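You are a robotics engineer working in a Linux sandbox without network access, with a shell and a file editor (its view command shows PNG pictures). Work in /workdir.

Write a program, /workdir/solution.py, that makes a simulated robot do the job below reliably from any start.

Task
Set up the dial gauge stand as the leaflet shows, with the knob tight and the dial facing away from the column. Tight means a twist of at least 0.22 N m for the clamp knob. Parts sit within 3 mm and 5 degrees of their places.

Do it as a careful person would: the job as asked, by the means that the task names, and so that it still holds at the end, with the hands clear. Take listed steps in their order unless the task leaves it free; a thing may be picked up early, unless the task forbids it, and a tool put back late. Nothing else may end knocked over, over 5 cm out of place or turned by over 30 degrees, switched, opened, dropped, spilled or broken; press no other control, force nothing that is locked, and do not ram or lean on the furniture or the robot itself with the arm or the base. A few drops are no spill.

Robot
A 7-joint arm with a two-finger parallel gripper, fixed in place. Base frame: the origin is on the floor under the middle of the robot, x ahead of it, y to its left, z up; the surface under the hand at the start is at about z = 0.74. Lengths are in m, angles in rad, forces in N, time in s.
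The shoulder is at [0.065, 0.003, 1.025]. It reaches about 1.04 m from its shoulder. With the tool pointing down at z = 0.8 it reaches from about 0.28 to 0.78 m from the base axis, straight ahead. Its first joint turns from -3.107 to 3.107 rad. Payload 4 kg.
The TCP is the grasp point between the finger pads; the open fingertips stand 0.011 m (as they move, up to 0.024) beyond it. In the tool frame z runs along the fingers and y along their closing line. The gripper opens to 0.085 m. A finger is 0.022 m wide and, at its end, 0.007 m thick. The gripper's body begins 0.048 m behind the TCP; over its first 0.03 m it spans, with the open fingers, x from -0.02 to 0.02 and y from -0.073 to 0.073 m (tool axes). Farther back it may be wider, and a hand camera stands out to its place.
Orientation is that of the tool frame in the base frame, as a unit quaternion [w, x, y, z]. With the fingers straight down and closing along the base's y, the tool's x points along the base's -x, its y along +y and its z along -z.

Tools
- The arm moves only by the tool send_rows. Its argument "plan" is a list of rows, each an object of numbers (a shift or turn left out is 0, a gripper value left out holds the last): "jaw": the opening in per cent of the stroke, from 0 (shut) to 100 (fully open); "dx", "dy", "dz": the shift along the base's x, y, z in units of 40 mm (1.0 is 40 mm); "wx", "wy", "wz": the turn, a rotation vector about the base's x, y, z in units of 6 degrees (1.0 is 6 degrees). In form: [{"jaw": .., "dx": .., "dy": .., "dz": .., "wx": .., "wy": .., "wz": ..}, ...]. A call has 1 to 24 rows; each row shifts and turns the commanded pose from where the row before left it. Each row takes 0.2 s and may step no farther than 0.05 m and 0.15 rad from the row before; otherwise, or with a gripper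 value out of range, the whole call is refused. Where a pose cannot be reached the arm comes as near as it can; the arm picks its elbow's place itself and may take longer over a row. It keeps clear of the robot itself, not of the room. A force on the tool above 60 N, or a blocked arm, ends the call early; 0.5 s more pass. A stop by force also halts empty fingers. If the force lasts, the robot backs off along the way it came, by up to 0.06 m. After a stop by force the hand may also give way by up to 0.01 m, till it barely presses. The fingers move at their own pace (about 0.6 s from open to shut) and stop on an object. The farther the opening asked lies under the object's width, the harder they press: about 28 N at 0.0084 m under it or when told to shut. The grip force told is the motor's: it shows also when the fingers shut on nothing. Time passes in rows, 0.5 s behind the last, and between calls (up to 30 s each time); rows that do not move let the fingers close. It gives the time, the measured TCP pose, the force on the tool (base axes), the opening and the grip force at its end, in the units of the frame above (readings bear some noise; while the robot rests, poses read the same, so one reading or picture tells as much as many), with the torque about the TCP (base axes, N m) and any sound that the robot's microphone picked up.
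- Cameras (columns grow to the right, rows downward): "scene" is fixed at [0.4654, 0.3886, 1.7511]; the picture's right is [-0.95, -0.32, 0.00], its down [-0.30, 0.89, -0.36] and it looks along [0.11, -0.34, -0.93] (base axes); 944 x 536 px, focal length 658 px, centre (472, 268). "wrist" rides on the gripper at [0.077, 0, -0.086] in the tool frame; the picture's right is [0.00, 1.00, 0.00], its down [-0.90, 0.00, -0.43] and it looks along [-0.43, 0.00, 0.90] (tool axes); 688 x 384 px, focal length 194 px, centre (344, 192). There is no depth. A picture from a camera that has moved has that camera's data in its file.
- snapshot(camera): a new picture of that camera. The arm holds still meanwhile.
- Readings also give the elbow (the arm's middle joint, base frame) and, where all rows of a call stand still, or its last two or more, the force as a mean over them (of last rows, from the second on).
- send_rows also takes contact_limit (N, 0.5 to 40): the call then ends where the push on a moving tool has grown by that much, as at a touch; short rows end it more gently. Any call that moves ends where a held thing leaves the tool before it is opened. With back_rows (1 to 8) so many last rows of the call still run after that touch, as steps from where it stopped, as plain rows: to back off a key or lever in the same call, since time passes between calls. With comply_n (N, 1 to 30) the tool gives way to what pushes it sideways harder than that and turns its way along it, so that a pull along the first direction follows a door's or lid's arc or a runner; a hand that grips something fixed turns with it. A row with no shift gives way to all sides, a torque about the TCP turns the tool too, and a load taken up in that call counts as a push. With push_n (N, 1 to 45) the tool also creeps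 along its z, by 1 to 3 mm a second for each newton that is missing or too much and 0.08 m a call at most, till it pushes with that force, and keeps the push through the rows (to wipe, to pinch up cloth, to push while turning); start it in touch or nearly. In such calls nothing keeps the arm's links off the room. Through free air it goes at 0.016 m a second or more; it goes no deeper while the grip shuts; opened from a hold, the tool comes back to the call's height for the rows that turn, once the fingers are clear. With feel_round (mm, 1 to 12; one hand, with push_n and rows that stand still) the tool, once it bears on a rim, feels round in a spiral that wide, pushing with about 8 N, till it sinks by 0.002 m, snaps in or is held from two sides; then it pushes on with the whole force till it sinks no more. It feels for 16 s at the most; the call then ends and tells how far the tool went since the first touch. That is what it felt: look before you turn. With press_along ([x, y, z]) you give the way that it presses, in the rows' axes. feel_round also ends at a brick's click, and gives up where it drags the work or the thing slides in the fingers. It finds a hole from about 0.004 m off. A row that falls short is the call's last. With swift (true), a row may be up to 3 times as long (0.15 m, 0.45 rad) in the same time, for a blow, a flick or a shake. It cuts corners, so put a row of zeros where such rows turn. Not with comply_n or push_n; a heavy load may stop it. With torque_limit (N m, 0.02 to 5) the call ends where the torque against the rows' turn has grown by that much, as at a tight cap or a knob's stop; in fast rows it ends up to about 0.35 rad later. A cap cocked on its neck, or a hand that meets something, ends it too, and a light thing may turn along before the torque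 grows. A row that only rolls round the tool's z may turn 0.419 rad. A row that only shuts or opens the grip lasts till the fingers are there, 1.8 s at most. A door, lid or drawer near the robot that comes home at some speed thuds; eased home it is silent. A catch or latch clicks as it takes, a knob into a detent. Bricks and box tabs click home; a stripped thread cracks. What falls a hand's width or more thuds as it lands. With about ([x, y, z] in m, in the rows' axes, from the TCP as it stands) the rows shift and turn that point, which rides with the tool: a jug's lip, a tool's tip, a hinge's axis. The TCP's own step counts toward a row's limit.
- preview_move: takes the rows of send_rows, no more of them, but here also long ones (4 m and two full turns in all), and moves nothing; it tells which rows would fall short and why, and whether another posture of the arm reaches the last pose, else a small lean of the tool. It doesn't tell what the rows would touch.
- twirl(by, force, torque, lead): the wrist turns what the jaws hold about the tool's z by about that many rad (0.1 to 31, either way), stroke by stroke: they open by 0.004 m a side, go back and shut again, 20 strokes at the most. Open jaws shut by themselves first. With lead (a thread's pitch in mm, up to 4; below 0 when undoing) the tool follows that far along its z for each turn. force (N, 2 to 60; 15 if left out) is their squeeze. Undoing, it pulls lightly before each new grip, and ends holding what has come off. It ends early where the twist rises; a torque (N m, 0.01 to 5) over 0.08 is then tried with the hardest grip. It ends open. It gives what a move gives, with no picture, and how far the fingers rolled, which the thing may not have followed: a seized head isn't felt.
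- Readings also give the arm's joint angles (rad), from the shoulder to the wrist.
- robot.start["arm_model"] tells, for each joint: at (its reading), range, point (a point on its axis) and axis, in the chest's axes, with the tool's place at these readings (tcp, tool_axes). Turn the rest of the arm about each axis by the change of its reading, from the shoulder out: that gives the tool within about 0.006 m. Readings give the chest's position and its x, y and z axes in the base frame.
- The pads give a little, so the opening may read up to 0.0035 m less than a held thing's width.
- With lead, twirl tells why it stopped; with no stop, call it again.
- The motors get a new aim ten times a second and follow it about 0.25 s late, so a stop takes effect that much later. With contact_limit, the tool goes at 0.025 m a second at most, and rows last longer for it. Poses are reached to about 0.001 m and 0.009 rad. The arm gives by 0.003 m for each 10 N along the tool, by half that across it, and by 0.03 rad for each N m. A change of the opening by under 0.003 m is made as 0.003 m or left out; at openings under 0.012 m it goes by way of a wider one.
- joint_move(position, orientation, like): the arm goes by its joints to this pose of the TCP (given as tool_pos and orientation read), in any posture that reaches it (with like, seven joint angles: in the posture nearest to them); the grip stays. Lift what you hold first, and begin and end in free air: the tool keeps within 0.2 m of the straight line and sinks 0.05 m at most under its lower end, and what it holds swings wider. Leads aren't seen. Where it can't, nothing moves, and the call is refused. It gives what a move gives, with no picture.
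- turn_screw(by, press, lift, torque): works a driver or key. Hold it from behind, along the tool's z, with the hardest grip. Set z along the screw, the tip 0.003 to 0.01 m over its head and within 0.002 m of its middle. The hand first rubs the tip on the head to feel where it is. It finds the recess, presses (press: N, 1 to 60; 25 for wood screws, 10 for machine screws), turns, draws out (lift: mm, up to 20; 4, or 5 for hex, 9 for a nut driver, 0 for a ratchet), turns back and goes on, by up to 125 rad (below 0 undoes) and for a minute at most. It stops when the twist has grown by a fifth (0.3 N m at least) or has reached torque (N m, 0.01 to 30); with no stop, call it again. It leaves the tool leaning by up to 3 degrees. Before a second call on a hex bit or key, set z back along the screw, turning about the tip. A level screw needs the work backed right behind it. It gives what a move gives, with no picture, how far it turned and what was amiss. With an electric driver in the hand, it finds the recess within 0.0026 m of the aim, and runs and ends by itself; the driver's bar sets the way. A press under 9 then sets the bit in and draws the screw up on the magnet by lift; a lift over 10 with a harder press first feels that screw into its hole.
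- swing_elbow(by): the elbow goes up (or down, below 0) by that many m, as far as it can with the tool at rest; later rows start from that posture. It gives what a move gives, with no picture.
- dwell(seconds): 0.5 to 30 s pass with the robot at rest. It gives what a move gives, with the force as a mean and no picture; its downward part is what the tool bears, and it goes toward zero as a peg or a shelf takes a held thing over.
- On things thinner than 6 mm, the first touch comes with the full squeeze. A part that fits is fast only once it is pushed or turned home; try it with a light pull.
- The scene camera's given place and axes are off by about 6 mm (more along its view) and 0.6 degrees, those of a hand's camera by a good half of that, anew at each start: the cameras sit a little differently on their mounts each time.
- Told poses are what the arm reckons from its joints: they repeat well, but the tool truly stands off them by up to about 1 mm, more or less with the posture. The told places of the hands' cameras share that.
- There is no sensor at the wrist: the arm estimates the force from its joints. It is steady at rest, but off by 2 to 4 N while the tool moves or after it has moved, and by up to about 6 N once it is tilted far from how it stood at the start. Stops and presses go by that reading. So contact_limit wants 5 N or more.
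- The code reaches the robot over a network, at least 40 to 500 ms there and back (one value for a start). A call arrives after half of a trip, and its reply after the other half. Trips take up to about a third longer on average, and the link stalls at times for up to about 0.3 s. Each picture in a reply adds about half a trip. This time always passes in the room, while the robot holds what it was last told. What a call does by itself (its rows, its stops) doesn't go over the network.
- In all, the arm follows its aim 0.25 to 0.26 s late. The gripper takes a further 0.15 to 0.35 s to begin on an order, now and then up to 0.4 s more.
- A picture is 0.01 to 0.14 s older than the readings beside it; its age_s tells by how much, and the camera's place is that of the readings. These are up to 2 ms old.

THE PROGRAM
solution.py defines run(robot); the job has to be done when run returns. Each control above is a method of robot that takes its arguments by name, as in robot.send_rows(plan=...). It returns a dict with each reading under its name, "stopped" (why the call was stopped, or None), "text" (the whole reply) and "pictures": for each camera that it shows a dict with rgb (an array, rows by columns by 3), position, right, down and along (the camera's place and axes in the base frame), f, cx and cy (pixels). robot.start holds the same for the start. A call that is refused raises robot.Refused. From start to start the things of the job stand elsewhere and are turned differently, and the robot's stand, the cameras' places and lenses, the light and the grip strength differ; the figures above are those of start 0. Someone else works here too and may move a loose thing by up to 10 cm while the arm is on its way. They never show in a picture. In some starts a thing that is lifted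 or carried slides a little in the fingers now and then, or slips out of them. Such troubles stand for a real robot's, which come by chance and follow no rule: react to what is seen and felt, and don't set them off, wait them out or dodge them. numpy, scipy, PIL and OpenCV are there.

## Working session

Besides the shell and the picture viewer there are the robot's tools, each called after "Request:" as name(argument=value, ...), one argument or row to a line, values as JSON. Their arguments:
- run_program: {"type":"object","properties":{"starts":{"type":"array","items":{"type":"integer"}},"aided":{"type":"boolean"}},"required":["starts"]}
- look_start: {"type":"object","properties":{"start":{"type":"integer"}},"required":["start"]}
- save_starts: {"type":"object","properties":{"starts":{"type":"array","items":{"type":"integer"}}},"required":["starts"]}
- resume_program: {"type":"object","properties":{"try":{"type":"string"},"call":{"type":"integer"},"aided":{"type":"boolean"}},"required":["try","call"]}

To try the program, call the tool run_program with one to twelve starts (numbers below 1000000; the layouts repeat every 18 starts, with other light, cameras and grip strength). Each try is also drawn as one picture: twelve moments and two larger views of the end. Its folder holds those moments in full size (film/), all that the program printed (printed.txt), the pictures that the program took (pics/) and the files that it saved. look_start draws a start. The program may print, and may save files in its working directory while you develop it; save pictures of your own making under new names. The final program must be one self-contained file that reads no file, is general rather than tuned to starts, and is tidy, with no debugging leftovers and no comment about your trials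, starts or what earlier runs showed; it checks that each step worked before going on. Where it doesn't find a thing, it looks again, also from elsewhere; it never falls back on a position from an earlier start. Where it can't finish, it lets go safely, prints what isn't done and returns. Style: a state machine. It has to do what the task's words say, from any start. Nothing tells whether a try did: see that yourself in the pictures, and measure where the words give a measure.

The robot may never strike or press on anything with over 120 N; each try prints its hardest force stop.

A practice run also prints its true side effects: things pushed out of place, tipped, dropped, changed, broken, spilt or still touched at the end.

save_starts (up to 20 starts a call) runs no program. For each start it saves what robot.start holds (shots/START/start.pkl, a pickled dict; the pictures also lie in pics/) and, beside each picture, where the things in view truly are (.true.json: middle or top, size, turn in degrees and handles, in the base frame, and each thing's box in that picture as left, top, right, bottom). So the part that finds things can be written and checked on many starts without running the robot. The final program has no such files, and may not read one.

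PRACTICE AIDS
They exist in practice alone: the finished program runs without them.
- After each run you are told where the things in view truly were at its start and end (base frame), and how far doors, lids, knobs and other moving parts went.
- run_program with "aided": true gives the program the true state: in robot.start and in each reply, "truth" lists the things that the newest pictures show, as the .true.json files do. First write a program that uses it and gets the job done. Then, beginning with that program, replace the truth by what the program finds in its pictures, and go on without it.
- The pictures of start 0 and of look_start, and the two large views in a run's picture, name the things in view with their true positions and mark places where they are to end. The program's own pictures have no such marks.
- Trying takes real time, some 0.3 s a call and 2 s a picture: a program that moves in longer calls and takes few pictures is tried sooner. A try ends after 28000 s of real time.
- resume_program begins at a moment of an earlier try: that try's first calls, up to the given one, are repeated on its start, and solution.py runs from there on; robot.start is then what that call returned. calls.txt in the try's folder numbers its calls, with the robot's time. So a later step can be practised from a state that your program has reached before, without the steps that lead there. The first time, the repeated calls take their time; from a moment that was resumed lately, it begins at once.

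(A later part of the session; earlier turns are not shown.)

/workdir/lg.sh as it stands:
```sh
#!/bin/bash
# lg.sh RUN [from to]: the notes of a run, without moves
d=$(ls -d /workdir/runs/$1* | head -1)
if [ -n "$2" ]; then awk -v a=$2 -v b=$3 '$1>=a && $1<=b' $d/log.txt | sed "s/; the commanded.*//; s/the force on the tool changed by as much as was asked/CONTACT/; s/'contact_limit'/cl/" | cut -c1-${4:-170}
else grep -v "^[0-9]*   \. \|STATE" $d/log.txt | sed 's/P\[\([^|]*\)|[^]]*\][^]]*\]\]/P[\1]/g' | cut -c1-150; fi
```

```bash
cd /workdir; cat src/c_vision.py
```

```text
# ---------------------------------------------------------------------------- vision

class View:
    """A picture of the hand camera. mount is the camera's error on its mount, shared by all views."""

    def __init__(self, picture, mount, tool, opening):
        axes = np.array([picture["right"], picture["down"], picture["along"]], float).T
        self.told = Pose(picture["position"], Rotation.from_matrix(axes).as_matrix())
        self.focal, self.centre = picture["f"], np.array([picture["cx"], picture["cy"]]) - 0.5
        self.mount, self.tool = mount, tool
        rgb = np.asarray(picture["rgb"], np.float32)
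        self.size = np.array(rgb.shape[1::-1])
        self.image = cv2.GaussianBlur(rgb * (140 / max(np.median(rgb), 1)), (0, 0), 0.6)
        self.fingers = [solid.placed(tool) for solid in gripper(opening)]
        self.free = ~self.covered(self.fingers + [HAND_BODY[0].placed(tool)], 3)
        self.tones = {name: np.rint(255 * fit).astype(np.uint8) for name, fit in self.find_tones().items()}

    @property
    def camera(self):
        return self.told * Pose(self.mount[:3], turn(self.mount[3:]))

    def tone(self, name):
        return self.tones[name] / np.float32(255)

    def pixels(self, points, camera=None):
        local = (camera or self.camera).local(points)
        return self.centre + self.focal * local[..., :2] / np.maximum(local[..., 2:], 0.004)

    def sample(self, image, pixels, order=cv2.INTER_LINEAR):
        """The image at these pixels, 0 outside."""
        flat = np.clip(pixels, -9, 9999).astype(np.float32).reshape(-1, 2)
        rows = np.resize(flat, (len(flat) // 1024 + 1, 1024, 2))
        values = cv2.remap(image, rows[..., 0], rows[..., 1], order).reshape(-1, *image.shape[2:])
        return values[:len(flat)].reshape(pixels.shape[:-1] + image.shape[2:])

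    def covered(self, solids, margin):
        """The pixels that these solids cover."""
        mask = np.zeros(self.size[::-1], np.uint8)
        camera = self.camera
        for solid in solids:
            points = solid.skin(0.008 if solid.is_round else 0.03)
            points = points[camera.local(points)[:, 2] > 0.015]
            if len(points) > 2:
                cv2.fillConvexPoly(mask, cv2.convexHull(np.rint(self.pixels(points)).astype(np.int32)), 1)
        return cv2.dilate(mask, np.ones((2 * margin + 1,) * 2, np.uint8)) > 0

    def find_tones(self):
        """For each tone, how well each pixel fits it, judged against the green bench around it."""
        log = np.log(cv2.GaussianBlur(self.image, (0, 0), 0.6) + 8)
        red, green, blue = log.transpose(2, 0, 1)
        colour = np.dstack([log.mean(2), green - (red + blue) / 2, blue - red])
        calm = cv2.GaussianBlur(colour, (0, 0), 2)
        neutral = np.median(calm[..., 1][~self.free])
        green = max(np.percentile(calm[..., 1][self.free], 75) - neutral, 0.04)
        greenest = self.free & (calm[..., 1] > neutral + 0.45 * green)
        usual = np.median(calm[greenest], 0) if greenest.any() else np.array([5, neutral + green, 0])
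        bench = (greenest & (np.abs(calm[..., 2] - usual[2]) < 0.12)).astype(np.float32)[..., None]

        def around(image):
            small = cv2.resize(image, None, fx=1 / 8, fy=1 / 8, interpolation=cv2.INTER_AREA)
            return cv2.resize(cv2.GaussianBlur(small, (0, 0), 3), tuple(self.size.tolist()))

        local = (around(calm * bench) + 0.01 * usual) / (around(bench)[..., None] + 0.01)
        light, greener, bluer = (colour - local).astype(np.float32).transpose(2, 0, 1)
        is_blue, is_brass = ramp(bluer, 0.17, 0.3), ramp(-bluer, 0.15, 0.25)
        plain = (1 - is_blue) * (1 - is_brass)
        grey = ramp(-greener / np.maximum(local[..., 1] - neutral, 0.04), 0.3, 0.62).astype(np.float32)
        bench = plain * (1 - grey) * ramp(light, -1.1, -0.8) * ramp(-light, -0.3, -0.18)
        return {"bench": bench, "blue": is_blue, "brass": is_brass, "hole": ramp(-light, 0.1, 0.4),
                "black": plain * (1 - bench) * ramp(-light, 0.15, 0.45),
                "granite": plain * (1 - bench) * ramp(-light, -0.25, 0.0),
                "steel": plain * (1 - bench) * ramp(light, -0.5, -0.25),
                "white": plain * (1 - bench) * ramp(light, 0.0, 0.2),
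                "rod": np.maximum(1 - bench, ramp(np.abs(light), 0.1, 0.25)), "paper": 1 - bench}

    def seen_edges(self, thing, pose, blockers, step):
        """The thing's edge points (in its own frame) and tangents that this view can show."""
        eye = self.camera.p
        points, tangents = thing.edges(pose.local(eye), step)
        placed = pose(points)
        pixels = self.pixels(placed)
        seen = ((pixels > 6) & (pixels < self.size - 7)).all(1) & (self.camera.local(placed)[:, 2] > 0.02)
        for solid in self.fingers + list(blockers):
            seen &= ~solid.hides(eye, placed, 0.0006)
        along = self.pixels(pose(points + 1e-4 * tangents)) - pixels
        seen &= norm(along) * norm(placed - eye) > 0.3e-4 * self.focal
        return points[seen], tangents[seen]

    def normals(self, points, tangents):
        along = self.pixels(points + 1e-4 * tangents) - self.pixels(points)
        return along[..., ::-1] * [-1, 1] / (norm(along)[..., None] + 1e-12)

    def nearest_edges(self, points, tangents, reach):
        """Where the picture has an edge across each point, that way across, and how clear it is."""
        pixels, normals = self.pixels(points), self.normals(points, tangents)
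        offsets = np.arange(-reach - 1, reach + 1.01, 0.25)
        line = pixels[:, None] + offsets[:, None] * normals[:, None]
        profile = sum(self.sample(self.image, line + k * normals[:, None, ::-1] * [1, -1], cv2.INTER_CUBIC)
                      for k in (-1, 0, 1)) / 3
        slope = norm(profile[:, 4:] - profile[:, :-4])
        before, here, after, offsets = slope[:, :-2], slope[:, 1:-1], slope[:, 2:], offsets[3:-3]
        merit = here * (here >= before) * (here > after) * np.exp(-0.5 * (offsets / reach) ** 2)
        best = np.arange(len(points)), merit.argmax(1)
        bend = np.minimum((before - 2 * here + after)[best], -1e-6)
        found = offsets[best[1]] + 0.125 * (before - after)[best] / bend
        return pixels + found[:, None] * normals, normals, (merit[best] > 0) * ramp(here[best], 3, 15)

    def edge_match(self, points, tangents):
        """How well the picture's edges follow each set of points, from 0 to 1."""
        pixels, normals = self.pixels(points), self.normals(points, tangents)
        across = norm(self.sample(self.image, pixels + normals) - self.sample(self.image, pixels - normals))
        beside = normals[..., ::-1] * [1, -1]
        along = norm(self.sample(self.image, pixels + beside) - self.sample(self.image, pixels - beside))
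        return (np.maximum(across - along, 0) / (across + 15)).mean(-1)


def best_of(sightings):
    """The best of these pairs of a merit and a pose."""
    return max(sightings, key=lambda sighting: sighting[0])


def fit(views, thing, pose, spread, frame=None, blockers=(), reaches=(4, 3, 2, 1.5, 1.5), mount_spread=None):
    """Fit the thing's edges to the views; return its pose and the share of edge points that agree.

    spread tells how far the pose may be off in the six ways of frame (0 holds one fast). With
    mount_spread, the camera's mount is fitted too.
    """
    frame = frame or Pose(pose(thing.middle))
    spread = np.r_[spread, np.zeros(6) if mount_spread is None else mount_spread]
    free = np.flatnonzero(spread)
    mount, change, share = views[0].mount, np.zeros(12), 0.0
    first_mount = mount.copy()
    for reach in reaches:
        now, matches = pose.nudged(change[:6], frame), []
        for view in views:
            step = 2.5 * norm(now.p - view.camera.p) / view.focal
            points, tangents = view.seen_edges(thing, now, blockers, step)
            if len(points):
                matches.append((view, points) + view.nearest_edges(now(points), tangents @ now.R.T, reach))
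        if sum(len(match[1]) for match in matches) < 10:
            return now, 0.0

        def misses(guess):
            moved, shifted = pose.nudged(guess[:6], frame), first_mount + guess[6:]
            on_mount = Pose(shifted[:3], turn(shifted[3:]))
            return np.concatenate([((view.pixels(moved(points), view.told * on_mount) - found) * normals).sum(1)
                                   for view, points, found, normals, _ in matches])

        clear = np.concatenate([match[4] for match in matches])
        miss, step = misses(change), np.zeros(len(free))
        slopes = np.array([misses(change + 1e-6 * np.eye(12)[k]) - miss for k in free]).T / 1e-6
        for _ in range(8):
            weight = clear / (1 + ((miss + slopes @ step) / (0.3 * reach)) ** 2) ** 2 / 0.5 ** 2
            step = -np.linalg.solve(slopes.T * weight @ slopes + np.diag(spread[free] ** -2.0),
                                    slopes.T @ (weight * miss) + change[free] / spread[free] ** 2)
        change[free] += step
        mount[:] = first_mount + change[6:]
        share = np.mean((np.abs(miss + slopes @ step) < 0.7) * ramp(clear, 0, 0.3))
    return pose.nudged(change[:6], frame), share


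def agreement(view, thing, pose, blockers=()):
    """The share of the thing's edge points that the view shows where this pose has them."""
    return fit([view], thing, pose, [0.0005, 0.0005, 0.0005, 0, 0, 0], Pose(pose.p), blockers, reaches=(1.5,))[1]


def best_match(views, thing, pose, steps, frame, blockers=()):
    """The pose, nudged by that one of the steps with which the views show its edges best."""
    poses = [pose.nudged(step, frame) for step in steps]
    merits = -1e-3 * norm(steps)
    for view in views:
        points, tangents = view.seen_edges(thing, pose, blockers, 3 * norm(pose.p - view.camera.p) / view.focal)
        if len(points):
            merits += len(points) * view.edge_match(np.array([each(points) for each in poses]),
                                                    np.array([tangents @ each.R.T for each in poses]))
    return poses[merits.argmax()]


def follow(views, thing, pose, blockers, reach=0.004):
    """Fit a resting thing that lies within reach of this pose; return its pose and the share as fit does."""
    frame = Pose(pose(thing.middle))
    views = closest_views(views, frame.p, 4)
    shifts = np.arange(-reach, reach + 1e-6, 0.001)
    yaws = np.linspace(-0.15, 0.15, 11) if thing.shows_yaw(pose) else [0]
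    pose = best_match(views, thing, pose, grid(shifts, shifts, [0], [0], [0], yaws), frame, blockers)
    return fit(views, thing, pose, [0.002, 0.002, 0, 0, 0, 0.2 * max(yaws)], blockers=blockers,
               reaches=(2.5, 2, 1.5, 1.5))


class Outline:
    """The edges of a part just where one view shows them: a model by which small slides can be told."""

    def __init__(self, view, part, pose, blockers):
        points, tangents = view.seen_edges(part, pose, blockers, 2 * norm(pose.p - view.camera.p) / view.focal)
        if len(points):
            found, _, clear = view.nearest_edges(pose(points), tangents @ pose.R.T, 2)
            local = view.camera.local(pose(points))
            local[:, :2] = (found - view.centre) / view.focal * local[:, 2:]
            points, tangents = pose.local(view.camera(local))[clear > 0.5], tangents[clear > 0.5]
        self.points, self.tangents = points, tangents

    def edges(self, eye, step):
        return self.points, self.tangents


class Pattern:
    """How a thing looks from above as it rests: points that show its tones, and points around it."""

    def __init__(self, thing, resting):
        self.thing, self.resting = thing, resting
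        self.period = thing.period or FULL * thing.shows_yaw(resting)
        skin = resting(thing.skin)
        low, high = skin.min(0), skin.max(0)
        self.step = max(0.0025, np.sqrt(np.prod((high - low)[:2])) / 16)
        plan = grid(*[np.arange(low[k] - 0.012, high[k] + 0.012, self.step / 2) for k in (0, 1)])
        heights = np.linspace(low[2], high[2], 40)
        columns = np.dstack([np.repeat(plan[:, None], len(heights), 1), np.tile(heights, (len(plan), 1))])
        top, foot, gap = -np.ones(len(plan)), np.ones(len(plan)), np.ones(len(plan))
        tones = np.full(len(plan), "", object)
        for solid in thing.placed(resting):
            distance = solid.distance(columns)
            inside = distance < 1e-4
            highest = np.where(inside, heights, -1).max(1)
            tones[highest > top] = solid.tone
            top, foot = np.maximum(top, highest), np.minimum(foot, np.where(inside, heights, 1).min(1))
            gap = np.minimum(gap, distance.min(1))
        points = np.c_[plan, top]
        for centre, radius, tone in thing.circles:
            off = resting.local(points) - centre
            tones[(norm(off[:, :2]) < radius) & (np.abs(off[:, 2]) < 0.001)] = tone
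        shuffled = np.random.default_rng(0).permutation
        inner = np.flatnonzero(top >= 0)
        self.inner = []
        for tone in sorted(set(tones[inner])):
            chosen = shuffled(inner[tones[inner] == tone])
            self.inner.append((tone, points[chosen[:max(12, int(60 * len(chosen) / len(inner)))]]))
        self.inner.sort(key=lambda group: -len(group[1]))
        outer = shuffled(np.flatnonzero((gap > 0.002) & (gap < 0.004 + self.step / 2)))[:48]
        nearest = inner[norm(plan[outer, None] - plan[inner]).argmin(1)]
        self.outer, self.outward = plan[outer], plan[outer] - plan[nearest]
        self.heights = foot[nearest], top[nearest]
        self.rim = plan[nearest] - 0.002 * self.outward / norm(self.outward)[:, None]

    def score(self, views, masks, places, ground):
        """How well the views show the thing at each place (x, y, yaw), with the solid ground around it."""
        cos, sin, level = np.cos(places[:, 2:]), np.sin(places[:, 2:]), ground.top

        def spun(points):
            return np.dstack([cos * points[:, 0] - sin * points[:, 1], sin * points[:, 0] + cos * points[:, 1]])

        def placed(points, heights):
            flat = spun(points) + places[:, None, :2]
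            return np.dstack([flat, np.broadcast_to(level + heights, flat.shape[:2])])

        telling = {"black": "paper"} if ground.tone == "granite" else {}        # there, only gloss shows on black
        inner = [(telling.get(tone, tone), placed(points, points[:, 2])) for tone, points in self.inner]
        sums, shown = np.zeros((2, 2, len(places))), np.zeros(len(places))
        for view, mask in zip(views, masks):
            way = np.c_[places[:, :2], np.full(len(places), level)] - view.camera.p
            steep = -way[:, 2] / norm(way)
            near = steep > 0.5
            if not near.any():
                continue

            def seen(tone, points):
                return view.sample(np.dstack([tone * mask, mask]), view.pixels(points[near])).sum(1).T

            facing = (spun(self.outward) * way[:, None, :2]).sum(2) < 0
            outer = placed(self.outer, np.where(facing, *self.heights))
            inside = sum(seen(view.tone(tone), points) for tone, points in inner)
            outside = seen(view.tone(ground.tone), outer)
            if ground.tone != "bench":      # too like the parts in tone, so the step in colour must tell
                pixels = view.pixels(outer[near]), view.pixels(placed(self.rim, self.heights[1])[near])
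                beyond, within = (np.log(view.sample(view.image, each) + 30) for each in pixels)
                outside[0] = (ramp(norm(beyond - within), 0.1, 0.3) * view.sample(mask, pixels[0])).sum(1)
            sums[:, :, near] += np.array([inside, outside]) * steep[near] ** 4
            shown[near] = np.maximum(shown[near], inside[1] / sum(points.shape[1] for _, points in inner))
        inside, outside = sums[:, 0] / (sums[:, 1] + 1e-6)
        return inside * ramp(outside, 0.25, 0.92) * ramp(shown, 0.35, 0.7)

    def likely_places(self, views, masks, ground):
        """The places on the ground that are worth scoring: the thing's main tone with ground near it."""
        tone, points = self.inner[0]
        anchor, across = points.mean(0), span(norm(ground.half[:2]), self.step)
        spots = ground.pose.p + grid(across, across, [ground.half[2]])
        spots = spots[ground.distance(spots) < 0.002] + anchor[2] * Z
        rim = circle(0, norm(self.outer - anchor[:2]).max(), 1)[0]
        worth = np.zeros(len(spots), bool)
        for view, mask in zip(views, masks):
            way = spots - view.camera.p
            nearby = cv2.blur(view.tone(tone) * mask, (7, 7))
            hits = np.flatnonzero((way[:, 2] < -0.5 * norm(way)) & (view.sample(nearby, view.pixels(spots)) > 0.3))
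            if len(hits):
                hits = hits[view.sample(view.tone(ground.tone), view.pixels(spots[hits, None] + rim)).mean(1) > 0.3]
            worth[hits] = True
        yaws = np.arange(0, self.period, np.pi / 12) if self.period else np.zeros(1)
        return np.vstack([np.c_[(spots[worth] - turn(yaw * Z) @ anchor)[:, :2], np.full(worth.sum(), yaw)]
                          for yaw in yaws])

    def search(self, views, known, ground):
        """The merit, from 0 to 1, and the pose of the likeliest sighting on the ground, among the known solids."""
        masks = [(view.free & ~view.covered(known, 1)).astype(np.float32) for view in views]
        places = self.likely_places(views, masks, ground)
        scores = np.concatenate([self.score(views, masks, some, ground)
                                 for some in np.array_split(places, len(places) // 4000 + 1)])
        best = 0.0, None
        for _ in range(4):
            if not len(scores) or scores.max() < max(0.25, 0.8 * best[0]):
                break
            place = places[scores.argmax()]
            scores[(norm(places[:, :2] - place[:2]) < 0.02) & (np.abs(wrap(places[:, 2] - place[2])) < 0.6)] = 0
            steps = np.linspace(-1, 1, 5)
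            finer = place + grid(steps * self.step, steps * self.step, steps * 0.18 if self.period else [0])
            place = finer[self.score(views, masks, finer, ground).argmax()]
            pose = Pose([*place[:2], ground.top], turn(place[2] * Z)) * self.resting
            pose, share = follow(views, self.thing, pose, known)
            flat = pose * self.resting.inverse()
            place = np.array([[*flat.p[:2], np.arctan2(flat.R[1, 0], flat.R[0, 0])]])
            merit = self.score(views, masks, place, ground)[0] * (0.5 + 0.5 * ramp(share, 0.2, 0.8))
            best = best_of([best, (merit, pose)])
        return best


class Clues:
    """What a view tells of a thing in any pose: which way its edges run, and how far it sees unhindered."""

    def __init__(self, view, known, tone):
        self.view, self.camera, self.tone = view, view.camera, view.tone(tone)
        rays = (grid(*[np.arange(0.5, size, 2) for size in view.size]) - view.centre) / view.focal
        rays = self.camera(np.c_[rays, np.ones(len(rays))])
        depth = np.min([np.minimum(solid.met(self.camera.p, rays), 9) for solid in known], 0)
        depth = cv2.resize(depth.reshape(-1, view.size[1] // 2).T, view.free.shape[::-1], None, 0, 0, cv2.INTER_NEAREST)
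        self.depth = (depth * view.free).astype(np.float32)
        across, down = (cv2.Sobel(np.log(view.image + 30), -1, *order) for order in ((1, 0), (0, 1)))
        doubled = np.dstack([(down ** 2 - across ** 2).sum(2), -2 * (across * down).sum(2)])
        self.edges = doubled / ((across ** 2 + down ** 2).sum(2)[..., None] + 0.6)      # at twice their angle
        self.edges[cv2.morphologyEx(self.depth, cv2.MORPH_GRADIENT, np.ones((5, 5))) > 0.015] *= 0.2

    def unhindered(self, local):
        """The pixels of points in the camera's frame, and which of them nothing known hides."""
        pixels = self.view.pixels(local, Pose())
        return pixels, self.view.sample(self.depth, pixels, cv2.INTER_NEAREST) > np.abs(local[..., 2]) - 0.002

    def for_middle(self, spots):
        """How far the tone at each spot speaks for the thing's middle being there."""
        pixels, seen = self.unhindered(self.camera.local(spots))
        return seen * (self.view.sample(cv2.blur(self.tone, (9, 9)), pixels) - 0.7)

    def for_outline(self, points, tangents, blur):
        """How far the view speaks for each outline, which is given in the camera's frame."""
        pixels, seen = self.unhindered(points)
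        along = (tangents[..., :2] * points[..., 2:] - points[..., :2] * tangents[..., 2:]) @ [1, 1j]
        edges = self.view.sample(cv2.GaussianBlur(self.edges, (0, 0), blur), pixels) @ [1, 1j]
        agreement = np.clip((edges * along.conj() / (along + 1e-12)).real * (1 + blur), -1, 1)
        inner = self.view.sample(self.tone, 0.85 * pixels + 0.15 * pixels.mean(1, keepdims=True))
        return (seen * (agreement + inner - 1.25)).mean(1)


def search_askew(views, thing, known, level, centre, radius):
    """The merit and the pose of a thing that may lean on anything: guesses are culled and bred in turn."""
    rng, brood = np.random.default_rng(0), 15000
    clues = [Clues(view, known, "rod" if thing is GAUGE else thing.solids[0].tone) for view in views]
    sides = Rotation.random(150, rng).apply(Z)
    outlines = [np.hstack(thing.edges(thing.middle + 0.2 * side, 0.002)) for side in sides]
    lengths = np.array([len(outline) for outline in outlines])
    outlines = np.array([rng.choice(outline, 60) for outline in outlines]) - np.r_[thing.middle, 0, 0, 0]

    def evidence(middles, axes, blur):
        total = -1.0 * (np.minimum(clearance(middles[:, None], known), middles[:, 2] - level) < 0.003)
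        for clue in clues:
            local, spin = clue.camera.local(middles), axes.transpose(0, 2, 1) @ clue.camera.R
            side = (np.einsum("nij,nj->ni", spin, -local) @ sides.T).argmax(1)
            points, tangents = local[:, None] + outlines[side, :, :3] @ spin, outlines[side, :, 3:] @ spin
            total += clue.for_outline(points, tangents, blur) * lengths[side] / lengths.mean()
        return total

    spots = centre * FLAT + grid(span(radius, 0.005), span(radius, 0.005), level + np.arange(0.008, 0.14, 0.005))
    away = np.min([solid.distance(spots) for solid in known if thing.period or solid.tone != "paper"], 0)
    if thing.period:                    # a thing with an arm may stand up on it, a round one lies against something
        away = np.minimum(away, spots[:, 2] - level)
    spots = spots[(away > 0.006) & (away < 0.7 * norm(thing.skin - thing.middle).max() + 0.005)]
    if not len(spots):
        return 0.0, None
    votes = sum(clue.for_middle(spots) for clue in clues)
    middles = rng.choice(spots[votes >= min(0.5 * votes.max(), votes.max())], 8 * brood)
    axes = Rotation.random(8 * brood, rng).as_matrix()
    for blur, kept in ((3, 2000), (3, 1000), (2.5, 600), (2, 400), (1.5, 200), (1, 100), (1, 50), (1, 8)):
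        order = np.argsort(-np.concatenate([evidence(middles[k:k + 5000], axes[k:k + 5000], blur)
                                            for k in range(0, len(axes), 5000)]))
        cells = np.rint(np.c_[middles / 0.01, axes[:, :, 2] / 0.4, axes[:, :, 0] / 0.4 * bool(thing.period)])
        parents = np.resize(order[np.sort(np.unique(cells[order], axis=0, return_index=True)[1])[:kept]], brood)
        shake = rng.normal(size=(brood, 6)) * rng.random((brood, 1)) * blur
        spins = np.outer(rng.random(brood) * (rng.random(brood) < 0.3), FULL * Z)
        shake[:kept] = spins[:kept] = 0
        middles = middles[parents] + 0.0015 * shake[:, :3]
        axes = (Rotation.from_rotvec(0.08 * shake[:, 3:]).as_matrix() @ axes[parents]
                @ Rotation.from_rotvec(spins).as_matrix())
    sightings = []
    for middle, axis in zip(middles[:kept], axes):
        pose, share = fit(views, thing, Pose(middle, axis) * Pose(-thing.middle), [0.003] * 3 + [0.1] * 3,
                          blockers=known, reaches=(3, 2, 1.5, 1.5))
        room = min(clearance(pose(thing.skin), known), pose(thing.skin)[:, 2].min() - level)
        seen = evidence(pose(thing.middle)[None], pose.R[None], 1)[0]
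        sightings.append(((seen - 0.5) / 1.4 * ramp(share, 0.3, 0.47) * ramp(room, -0.009, -0.005), pose))
        note("  askew", seen, share, room * 1000, pose)
    return best_of(sightings)


def shows_other_side(view, pose):
    """Whether the gauge shows its plain back where this pose has the dial with its ten numbers, or the reverse."""
    eye = pose.local(view.camera.p)
    rings = np.linspace(0.015, 0.019, 5)[:, None, None] * circle(0, 1, 0.05)[0] + GAUGE.circles[0][0] * (eye[2] > 0)
    light = np.log(view.sample(view.image, view.pixels(pose(rings)))[..., 1] + 10).mean(0)
    ripples = np.abs(np.fft.rfft(light)) / len(light)
    note("dial", eye[2] / norm(eye), 1000 * ripples[10], 1000 * ripples[7:14].mean())
    if abs(eye[2]) < 0.35 * norm(eye):
        return False
    return ripples[10] < 0.003 if eye[2] > 0 else ripples[10] > max(0.005, 2 * ripples[7:14].mean())


def closest_views(views, point, count):
    """The views that show the point best: from near, and clear of the fingers."""
    def shows(view):
        near = view.pixels(point + circle(0, 0.02, 1)[0])
        return (view.sample(view.free.astype(np.float32), near).mean() + 0.01) / norm(point - view.camera.p) ** 2

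    ranked = sorted(views, key=shows, reverse=True)[:count]
    return [view for view in ranked if shows(view) > 0.5 * shows(ranked[0])]


def find_leaflet(views, level, base):
    """The pose of the leaflet that stands behind the base, by the bench in front of it and beside it."""
    up = LEAFLET.solids[0].pose.R[:, 2]
    across = np.outer(np.linspace(-0.2, 0.2, 11), Y)
    ends = [np.outer([0.02, 0.05, 0.08], up) + side * Y for side in (-1, 1)]
    groups = [("paper", across + 0.015 * up), ("bench", across - 0.012 * X)]
    groups += [(tone, end * [1, half, 1]) for end in ends for tone, half in (("paper", 0.2), ("bench", 0.225))]
    best = 0.4, None
    feet = grid(base[0] + np.arange(0.06, 0.4, 0.008), base[1] + np.arange(-0.3, 0.3, 0.012), [level])
    for yaw in np.arange(-0.7, 0.71, 0.05):
        score = np.ones(len(feet))
        for tone, points in groups:
            points = feet[:, None] + points @ turn(yaw * Z).T
            sums = sum(view.sample(np.dstack([view.tone(tone) * view.free, view.free]), view.pixels(points)).sum(1)
                       for view in views)
            score *= sums[:, 0] / (sums[:, 1] + 0.1)
        best = best_of([best, (score.max(), Pose(feet[score.argmax()], turn(yaw * Z)))])
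    if best[1] is None:
        return None
    return fit(closest_views(views, best[1].p, 3), LEAFLET, best[1], [0.01, 0.01, 0, 0, 0, 0.05],
               reaches=(8, 5, 3, 2))[0]
```

```bash
cd /workdir; ls runs/031_start202 runs/031_start202/pics | head -60; ./lg.sh 031_start202 0 36 200; cat runs/031_start202/pics/$(ls runs/031_start202/pics | grep wrist | grep json | head -1)
```

```text
runs/031_start202:
calls.txt
film
film.png
log.txt
ov
pics
printed.txt
rec.pkl
solution.py

runs/031_start202/pics:
000_scene.json
000_scene.png
000_wrist.json
000_wrist.png
006_wrist.json
006_wrist.png
010_wrist.json
010_wrist.png
014_wrist.json
014_wrist.png
017_wrist.json
017_wrist.png
021_wrist.json
021_wrist.png
023_wrist.json
023_wrist.png
026_wrist.json
026_wrist.png
030_wrist.json
030_wrist.png
032_wrist.json
032_wrist.png
035_wrist.json
035_wrist.png
039_wrist.json
039_wrist.png
043_wrist.json
043_wrist.png
045_wrist.json
045_wrist.png
054_wrist.json
054_wrist.png
058_wrist.json
058_wrist.png
065_wrist.json
065_wrist.png
080_wrist.json
080_wrist.png
084_wrist.json
084_wrist.png
087_wrist.json
087_wrist.png
091_wrist.json
091_wrist.png
094_wrist.json
094_wrist.png
097_wrist.json
097_wrist.png
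0 STATE SURVEY None
1   . send_rows 1x[0 0 0]  [0.4248 0.0767 1.072] F [-0.1 0.1 0.2] w 0.085 0.1 t 1.3 
2   . joint_move   [0.4205 0.1644 1.003] F [0.5 0.2 0.6] w 0.085 0 t 4.6 
3   . joint_move   [0.3977 0.2264 0.9706] F [0.3 0.1 -0.7] w 0.085 0 t 7.9 
4   . joint_move   [0.3823 0.2735 0.9704] F [-1.2 0.2 -0.3] w 0.085 0 t 11.2 
6   . joint_move   [0.4522 0.1429 0.9704] F [-1.3 0.5 -0.5] w 0.085 0.1 t 13.1 
7   . joint_move   [0.4696 -0.0004 0.9698] F [0.3 0 -0.4] w 0.085 0.1 t 14.8 
9   . joint_move   [0.4543 -0.1289 0.97] F [0.1 1.5 -0.3] w 0.085 0 t 16.6 
10   . joint_move   [0.4002 -0.2461 0.97] F [1 1.2 -0.5] w 0.085 0.1 t 18.2 
12   . joint_move   [0.5197 -0.1519 0.9632] F [-0.6 -0.8 -0.4] w 0.085 0 t 20.1 
13   . joint_move   [0.6 -0.0009 0.9702] F [-0.8 -0.9 -1.1] w 0.085 0.1 t 21.7 
14 base 0.323 P[0.6875 0.0255 0.7400|x [ 0.01 -1.    0.  ] z [0. 0. 1.]]
15   . joint_move   [0.653 -0.1228 0.9669] F [-1.2 0.6 -1.2] w 0.085 0.1 t 27.8 
16   . joint_move   [0.6553 -0.2469 0.97] F [-0.6 0.7 -1.1] w 0.085 0.1 t 29.8 
18   . joint_move   [0.6796 0.0206 0.9698] F [-0.5 -0.1 -0.7] w 0.085 0 t 32 
20   . joint_move   [0.639 0.2857 0.97] F [-0.4 -0.9 -0.2] w 0.085 0.1 t 34.3 
21 STATE CALIBRATE None
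22   . joint_move   [0.6771 0.13 0.9205] F [-1.5 1.2 0.2] w 0.085 0.1 t 38.4 
23   . joint_move   [0.6842 -0.0173 0.8987] F [0.4 0.4 -0.5] w 0.085 0 t 42 
25   . joint_move   [0.6869 0.0255 0.9102] F [-0.4 0.1 -1.4] w 0.085 0 t 44.7 
27   . joint_move   [0.6874 0.0255 0.9099] F [0.3 0.2 -0.6] w 0.085 0 t 50.2 
29   . joint_move   [0.6829 0.0183 0.8959] F [-0.6 0.3 -0.6] w 0.085 0.1 t 53 
30   . joint_move   [0.6441 0.026 0.8995] F [0.5 -0.1 -1.9] w 0.085 0.1 t 55.3 
32   . joint_move   [0.6818 0.0233 0.895] F [-0.9 0.2 -0.9] w 0.085 0.1 t 58.5 
33   . joint_move   [0.6876 0.0256 0.9102] F [-0.4 0.7 0.6] w 0.085 0.1 t 61.4 
35   . joint_move   [0.684 0.0688 0.8998] F [0 0.5 -0.4] w 0.085 0.1 t 63.9 
36 calibrated 0.3197 P[0.6844 0.0309 0.7368|x [-0.02  1.    0.  ] z [0. 0. 1.]] [  6.77  -0.86  -7.07  -2.08 -17.19 -14.64] [0.4155 0.1699 0.4277 0.1511]
36 sight flanged bush 0.1766 P[0.7625 -0.1191 0.7788|x [1. 0. 0.] z [0. 0. 1.]] [0 0.1766]
36 sight gauge rest 0.3183 P[0.9097 -0.1643 0.7368|x [1.   0.01 0.  ] z [0. 0. 1.]] [0.3183]
36 sight gauge bracket 0.2797 P[0.7188 0.2459 0.7368|x [-0.64 -0.77  0.  ] z [0. 0. 1.]] [0.2797]
36 sight dial gauge 0.5071 P[0.5770 0.0511 0.7368|x [-0.21 -0.98  0.  ] z [0. 0. 1.]] [0.5071]
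36 sight clamp knob 0.5973 P[0.8050 0.0990 0.7368|x [1. 0. 0.] z [0. 0. 1.]] [0.5973]
36 sight height sleeve 0.3371 P[0.5481 -0.1087 0.7368|x [1. 0. 0.] z [0. 0. 1.]] [0.3371]
36 sight grooved anvil 0.3274 P[0.6029 0.2611 0.7368|x [1. 0. 0.] z [0. 0. 1.]] [0.3274]
36 sight setting cylinder 0.3503 P[0.2582 -0.2860 0.7368|x [1. 0. 0.] z [0. 0. 1.]] [0.3503]
36 STATE CHOOSE None
36 STATE APPROACH grooved anvil
36 plan fit 0.1666 P[0.6029 0.2611 0.7617|x [0.87 0.5  0.  ] z [ 0.  0. -1.]] P[0.6850 -0.0011 0.8017|x [-0.02  1.    0.  ] z [ 0.  0. -1.]]
{"position": [0.3479, 0.0772, 1.1584], "right": [-0.0023, 1.0, -0.0013], "down": [0.9026, 0.0027, 0.4305], "along": [0.4305, -0.0002, -0.9026], "f": 193.9, "cx": 344.0, "cy": 192.0, "age_s": 0.044}
```

```bash
cd /workdir; python - <<'E'
import cv2,numpy as np,glob,json
fs=sorted(glob.glob('runs/031_start202/pics/*_wrist.png'))[1:9]
ims=[cv2.imread(f) for f in fs]
m=np.vstack([np.hstack(ims[i:i+2]) for i in range(0,8,2)])
cv2.imwrite('v/m.png',m)
for f in fs: print(f, open(f.replace('.png','.json')).read())
E
ls runs/031_start202/ov | head; ls *.py
```

```text
runs/031_start202/pics/006_wrist.png {"position": [0.4217, 0.3019, 1.0753], "right": [0.585, -0.811, -0.0006], "down": [-0.802, -0.5786, 0.1485], "along": [-0.1207, -0.0865, -0.9889], "f": 193.9, "cx": 344.0, "cy": 192.0, "age_s": 0.025}
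runs/031_start202/pics/010_wrist.png {"position": [0.5179, 0.0002, 1.0749], "right": [0.006, -1.0, -0.0011], "down": [-0.9892, -0.0061, 0.1465], "along": [-0.1465, 0.0002, -0.9892], "f": 193.9, "cx": 344.0, "cy": 192.0, "age_s": 0.051}
runs/031_start202/pics/014_wrist.png {"position": [0.4416, -0.2709, 1.0747], "right": [-0.5239, -0.8518, -0.0002], "down": [-0.8424, 0.5181, 0.1482], "along": [-0.1261, 0.0778, -0.9889], "f": 193.9, "cx": 344.0, "cy": 192.0, "age_s": 0.026}
runs/031_start202/pics/017_wrist.png {"position": [0.6038, 0.0011, 1.0856], "right": [0.004, -1.0, 0.001], "down": [-0.9689, -0.0041, -0.2473], "along": [0.2473, -0.0001, -0.9689], "f": 193.9, "cx": 344.0, "cy": 192.0, "age_s": 0.022}
runs/031_start202/pics/021_wrist.png {"position": [0.7003, -0.2634, 1.075], "right": [-0.3501, -0.9368, 0.0018], "down": [-0.9269, 0.3466, 0.1442], "along": [-0.1357, 0.0488, -0.9896], "f": 193.9, "cx": 344.0, "cy": 192.0, "age_s": 0.035}
runs/031_start202/pics/023_wrist.png {"position": [0.7275, 0.0223, 1.0748], "right": [0.028, -0.9996, 0.0018], "down": [-0.9888, -0.0274, 0.1466], "along": [-0.1465, -0.0059, -0.9892], "f": 193.9, "cx": 344.0, "cy": 192.0, "age_s": 0.049}
runs/031_start202/pics/026_wrist.png {"position": [0.6828, 0.3056, 1.0757], "right": [0.4044, -0.9146, 0.003], "down": [-0.905, -0.3996, 0.1454], "along": [-0.1318, -0.0614, -0.9893], "f": 193.9, "cx": 344.0, "cy": 192.0, "age_s": 0.051}
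runs/031_start202/pics/030_wrist.png {"position": [0.6866, 0.0088, 1.0112], "right": [0.9976, -0.0701, -0.0021], "down": [-0.07, -0.996, -0.0553], "along": [0.0018, 0.0552, -0.9985], "f": 193.9, "cx": 344.0, "cy": 192.0, "age_s": 0.035}
036_find.jpg
042_hover.jpg
046_grasp.jpg
094_find.jpg
286_find.jpg
290_hover.jpg
316_find.jpg
320_hover.jpg
324_grasp.jpg
372_find.jpg
build.py
col1.py
crop.py
dv.py
ed.py
exp.py
final_a.py
geo1.py
geo2.py
geo3.py
geo4.py
geo5.py
lib0.py
lint.py
mont.py
ov.py
rp.py
solution.py
t_aim.py
t_ask.py
t_base.py
t_cyl.py
t_cyl2.py
t_cyl3.py
t_det.py
t_dial.py
t_fin.py
t_fin2.py
t_find.py
t_fing.py
t_gran.py
t_hand.py
t_hand2.py
t_ins.py
t_j.py
t_j2.py
t_j3.py
t_jm.py
t_jm2.py
t_jm3.py
t_jm4.py
t_jm5.py
t_kin.py
t_knob.py
t_nook.py
t_plan.py
t_rec.py
t_slide.py
t_slip.py
t_stem.py
t_sv.py
t_sw.py
t_sw2.py
t_yaw.py
tr.py
tt.py
vis0.py
vis1.py
```

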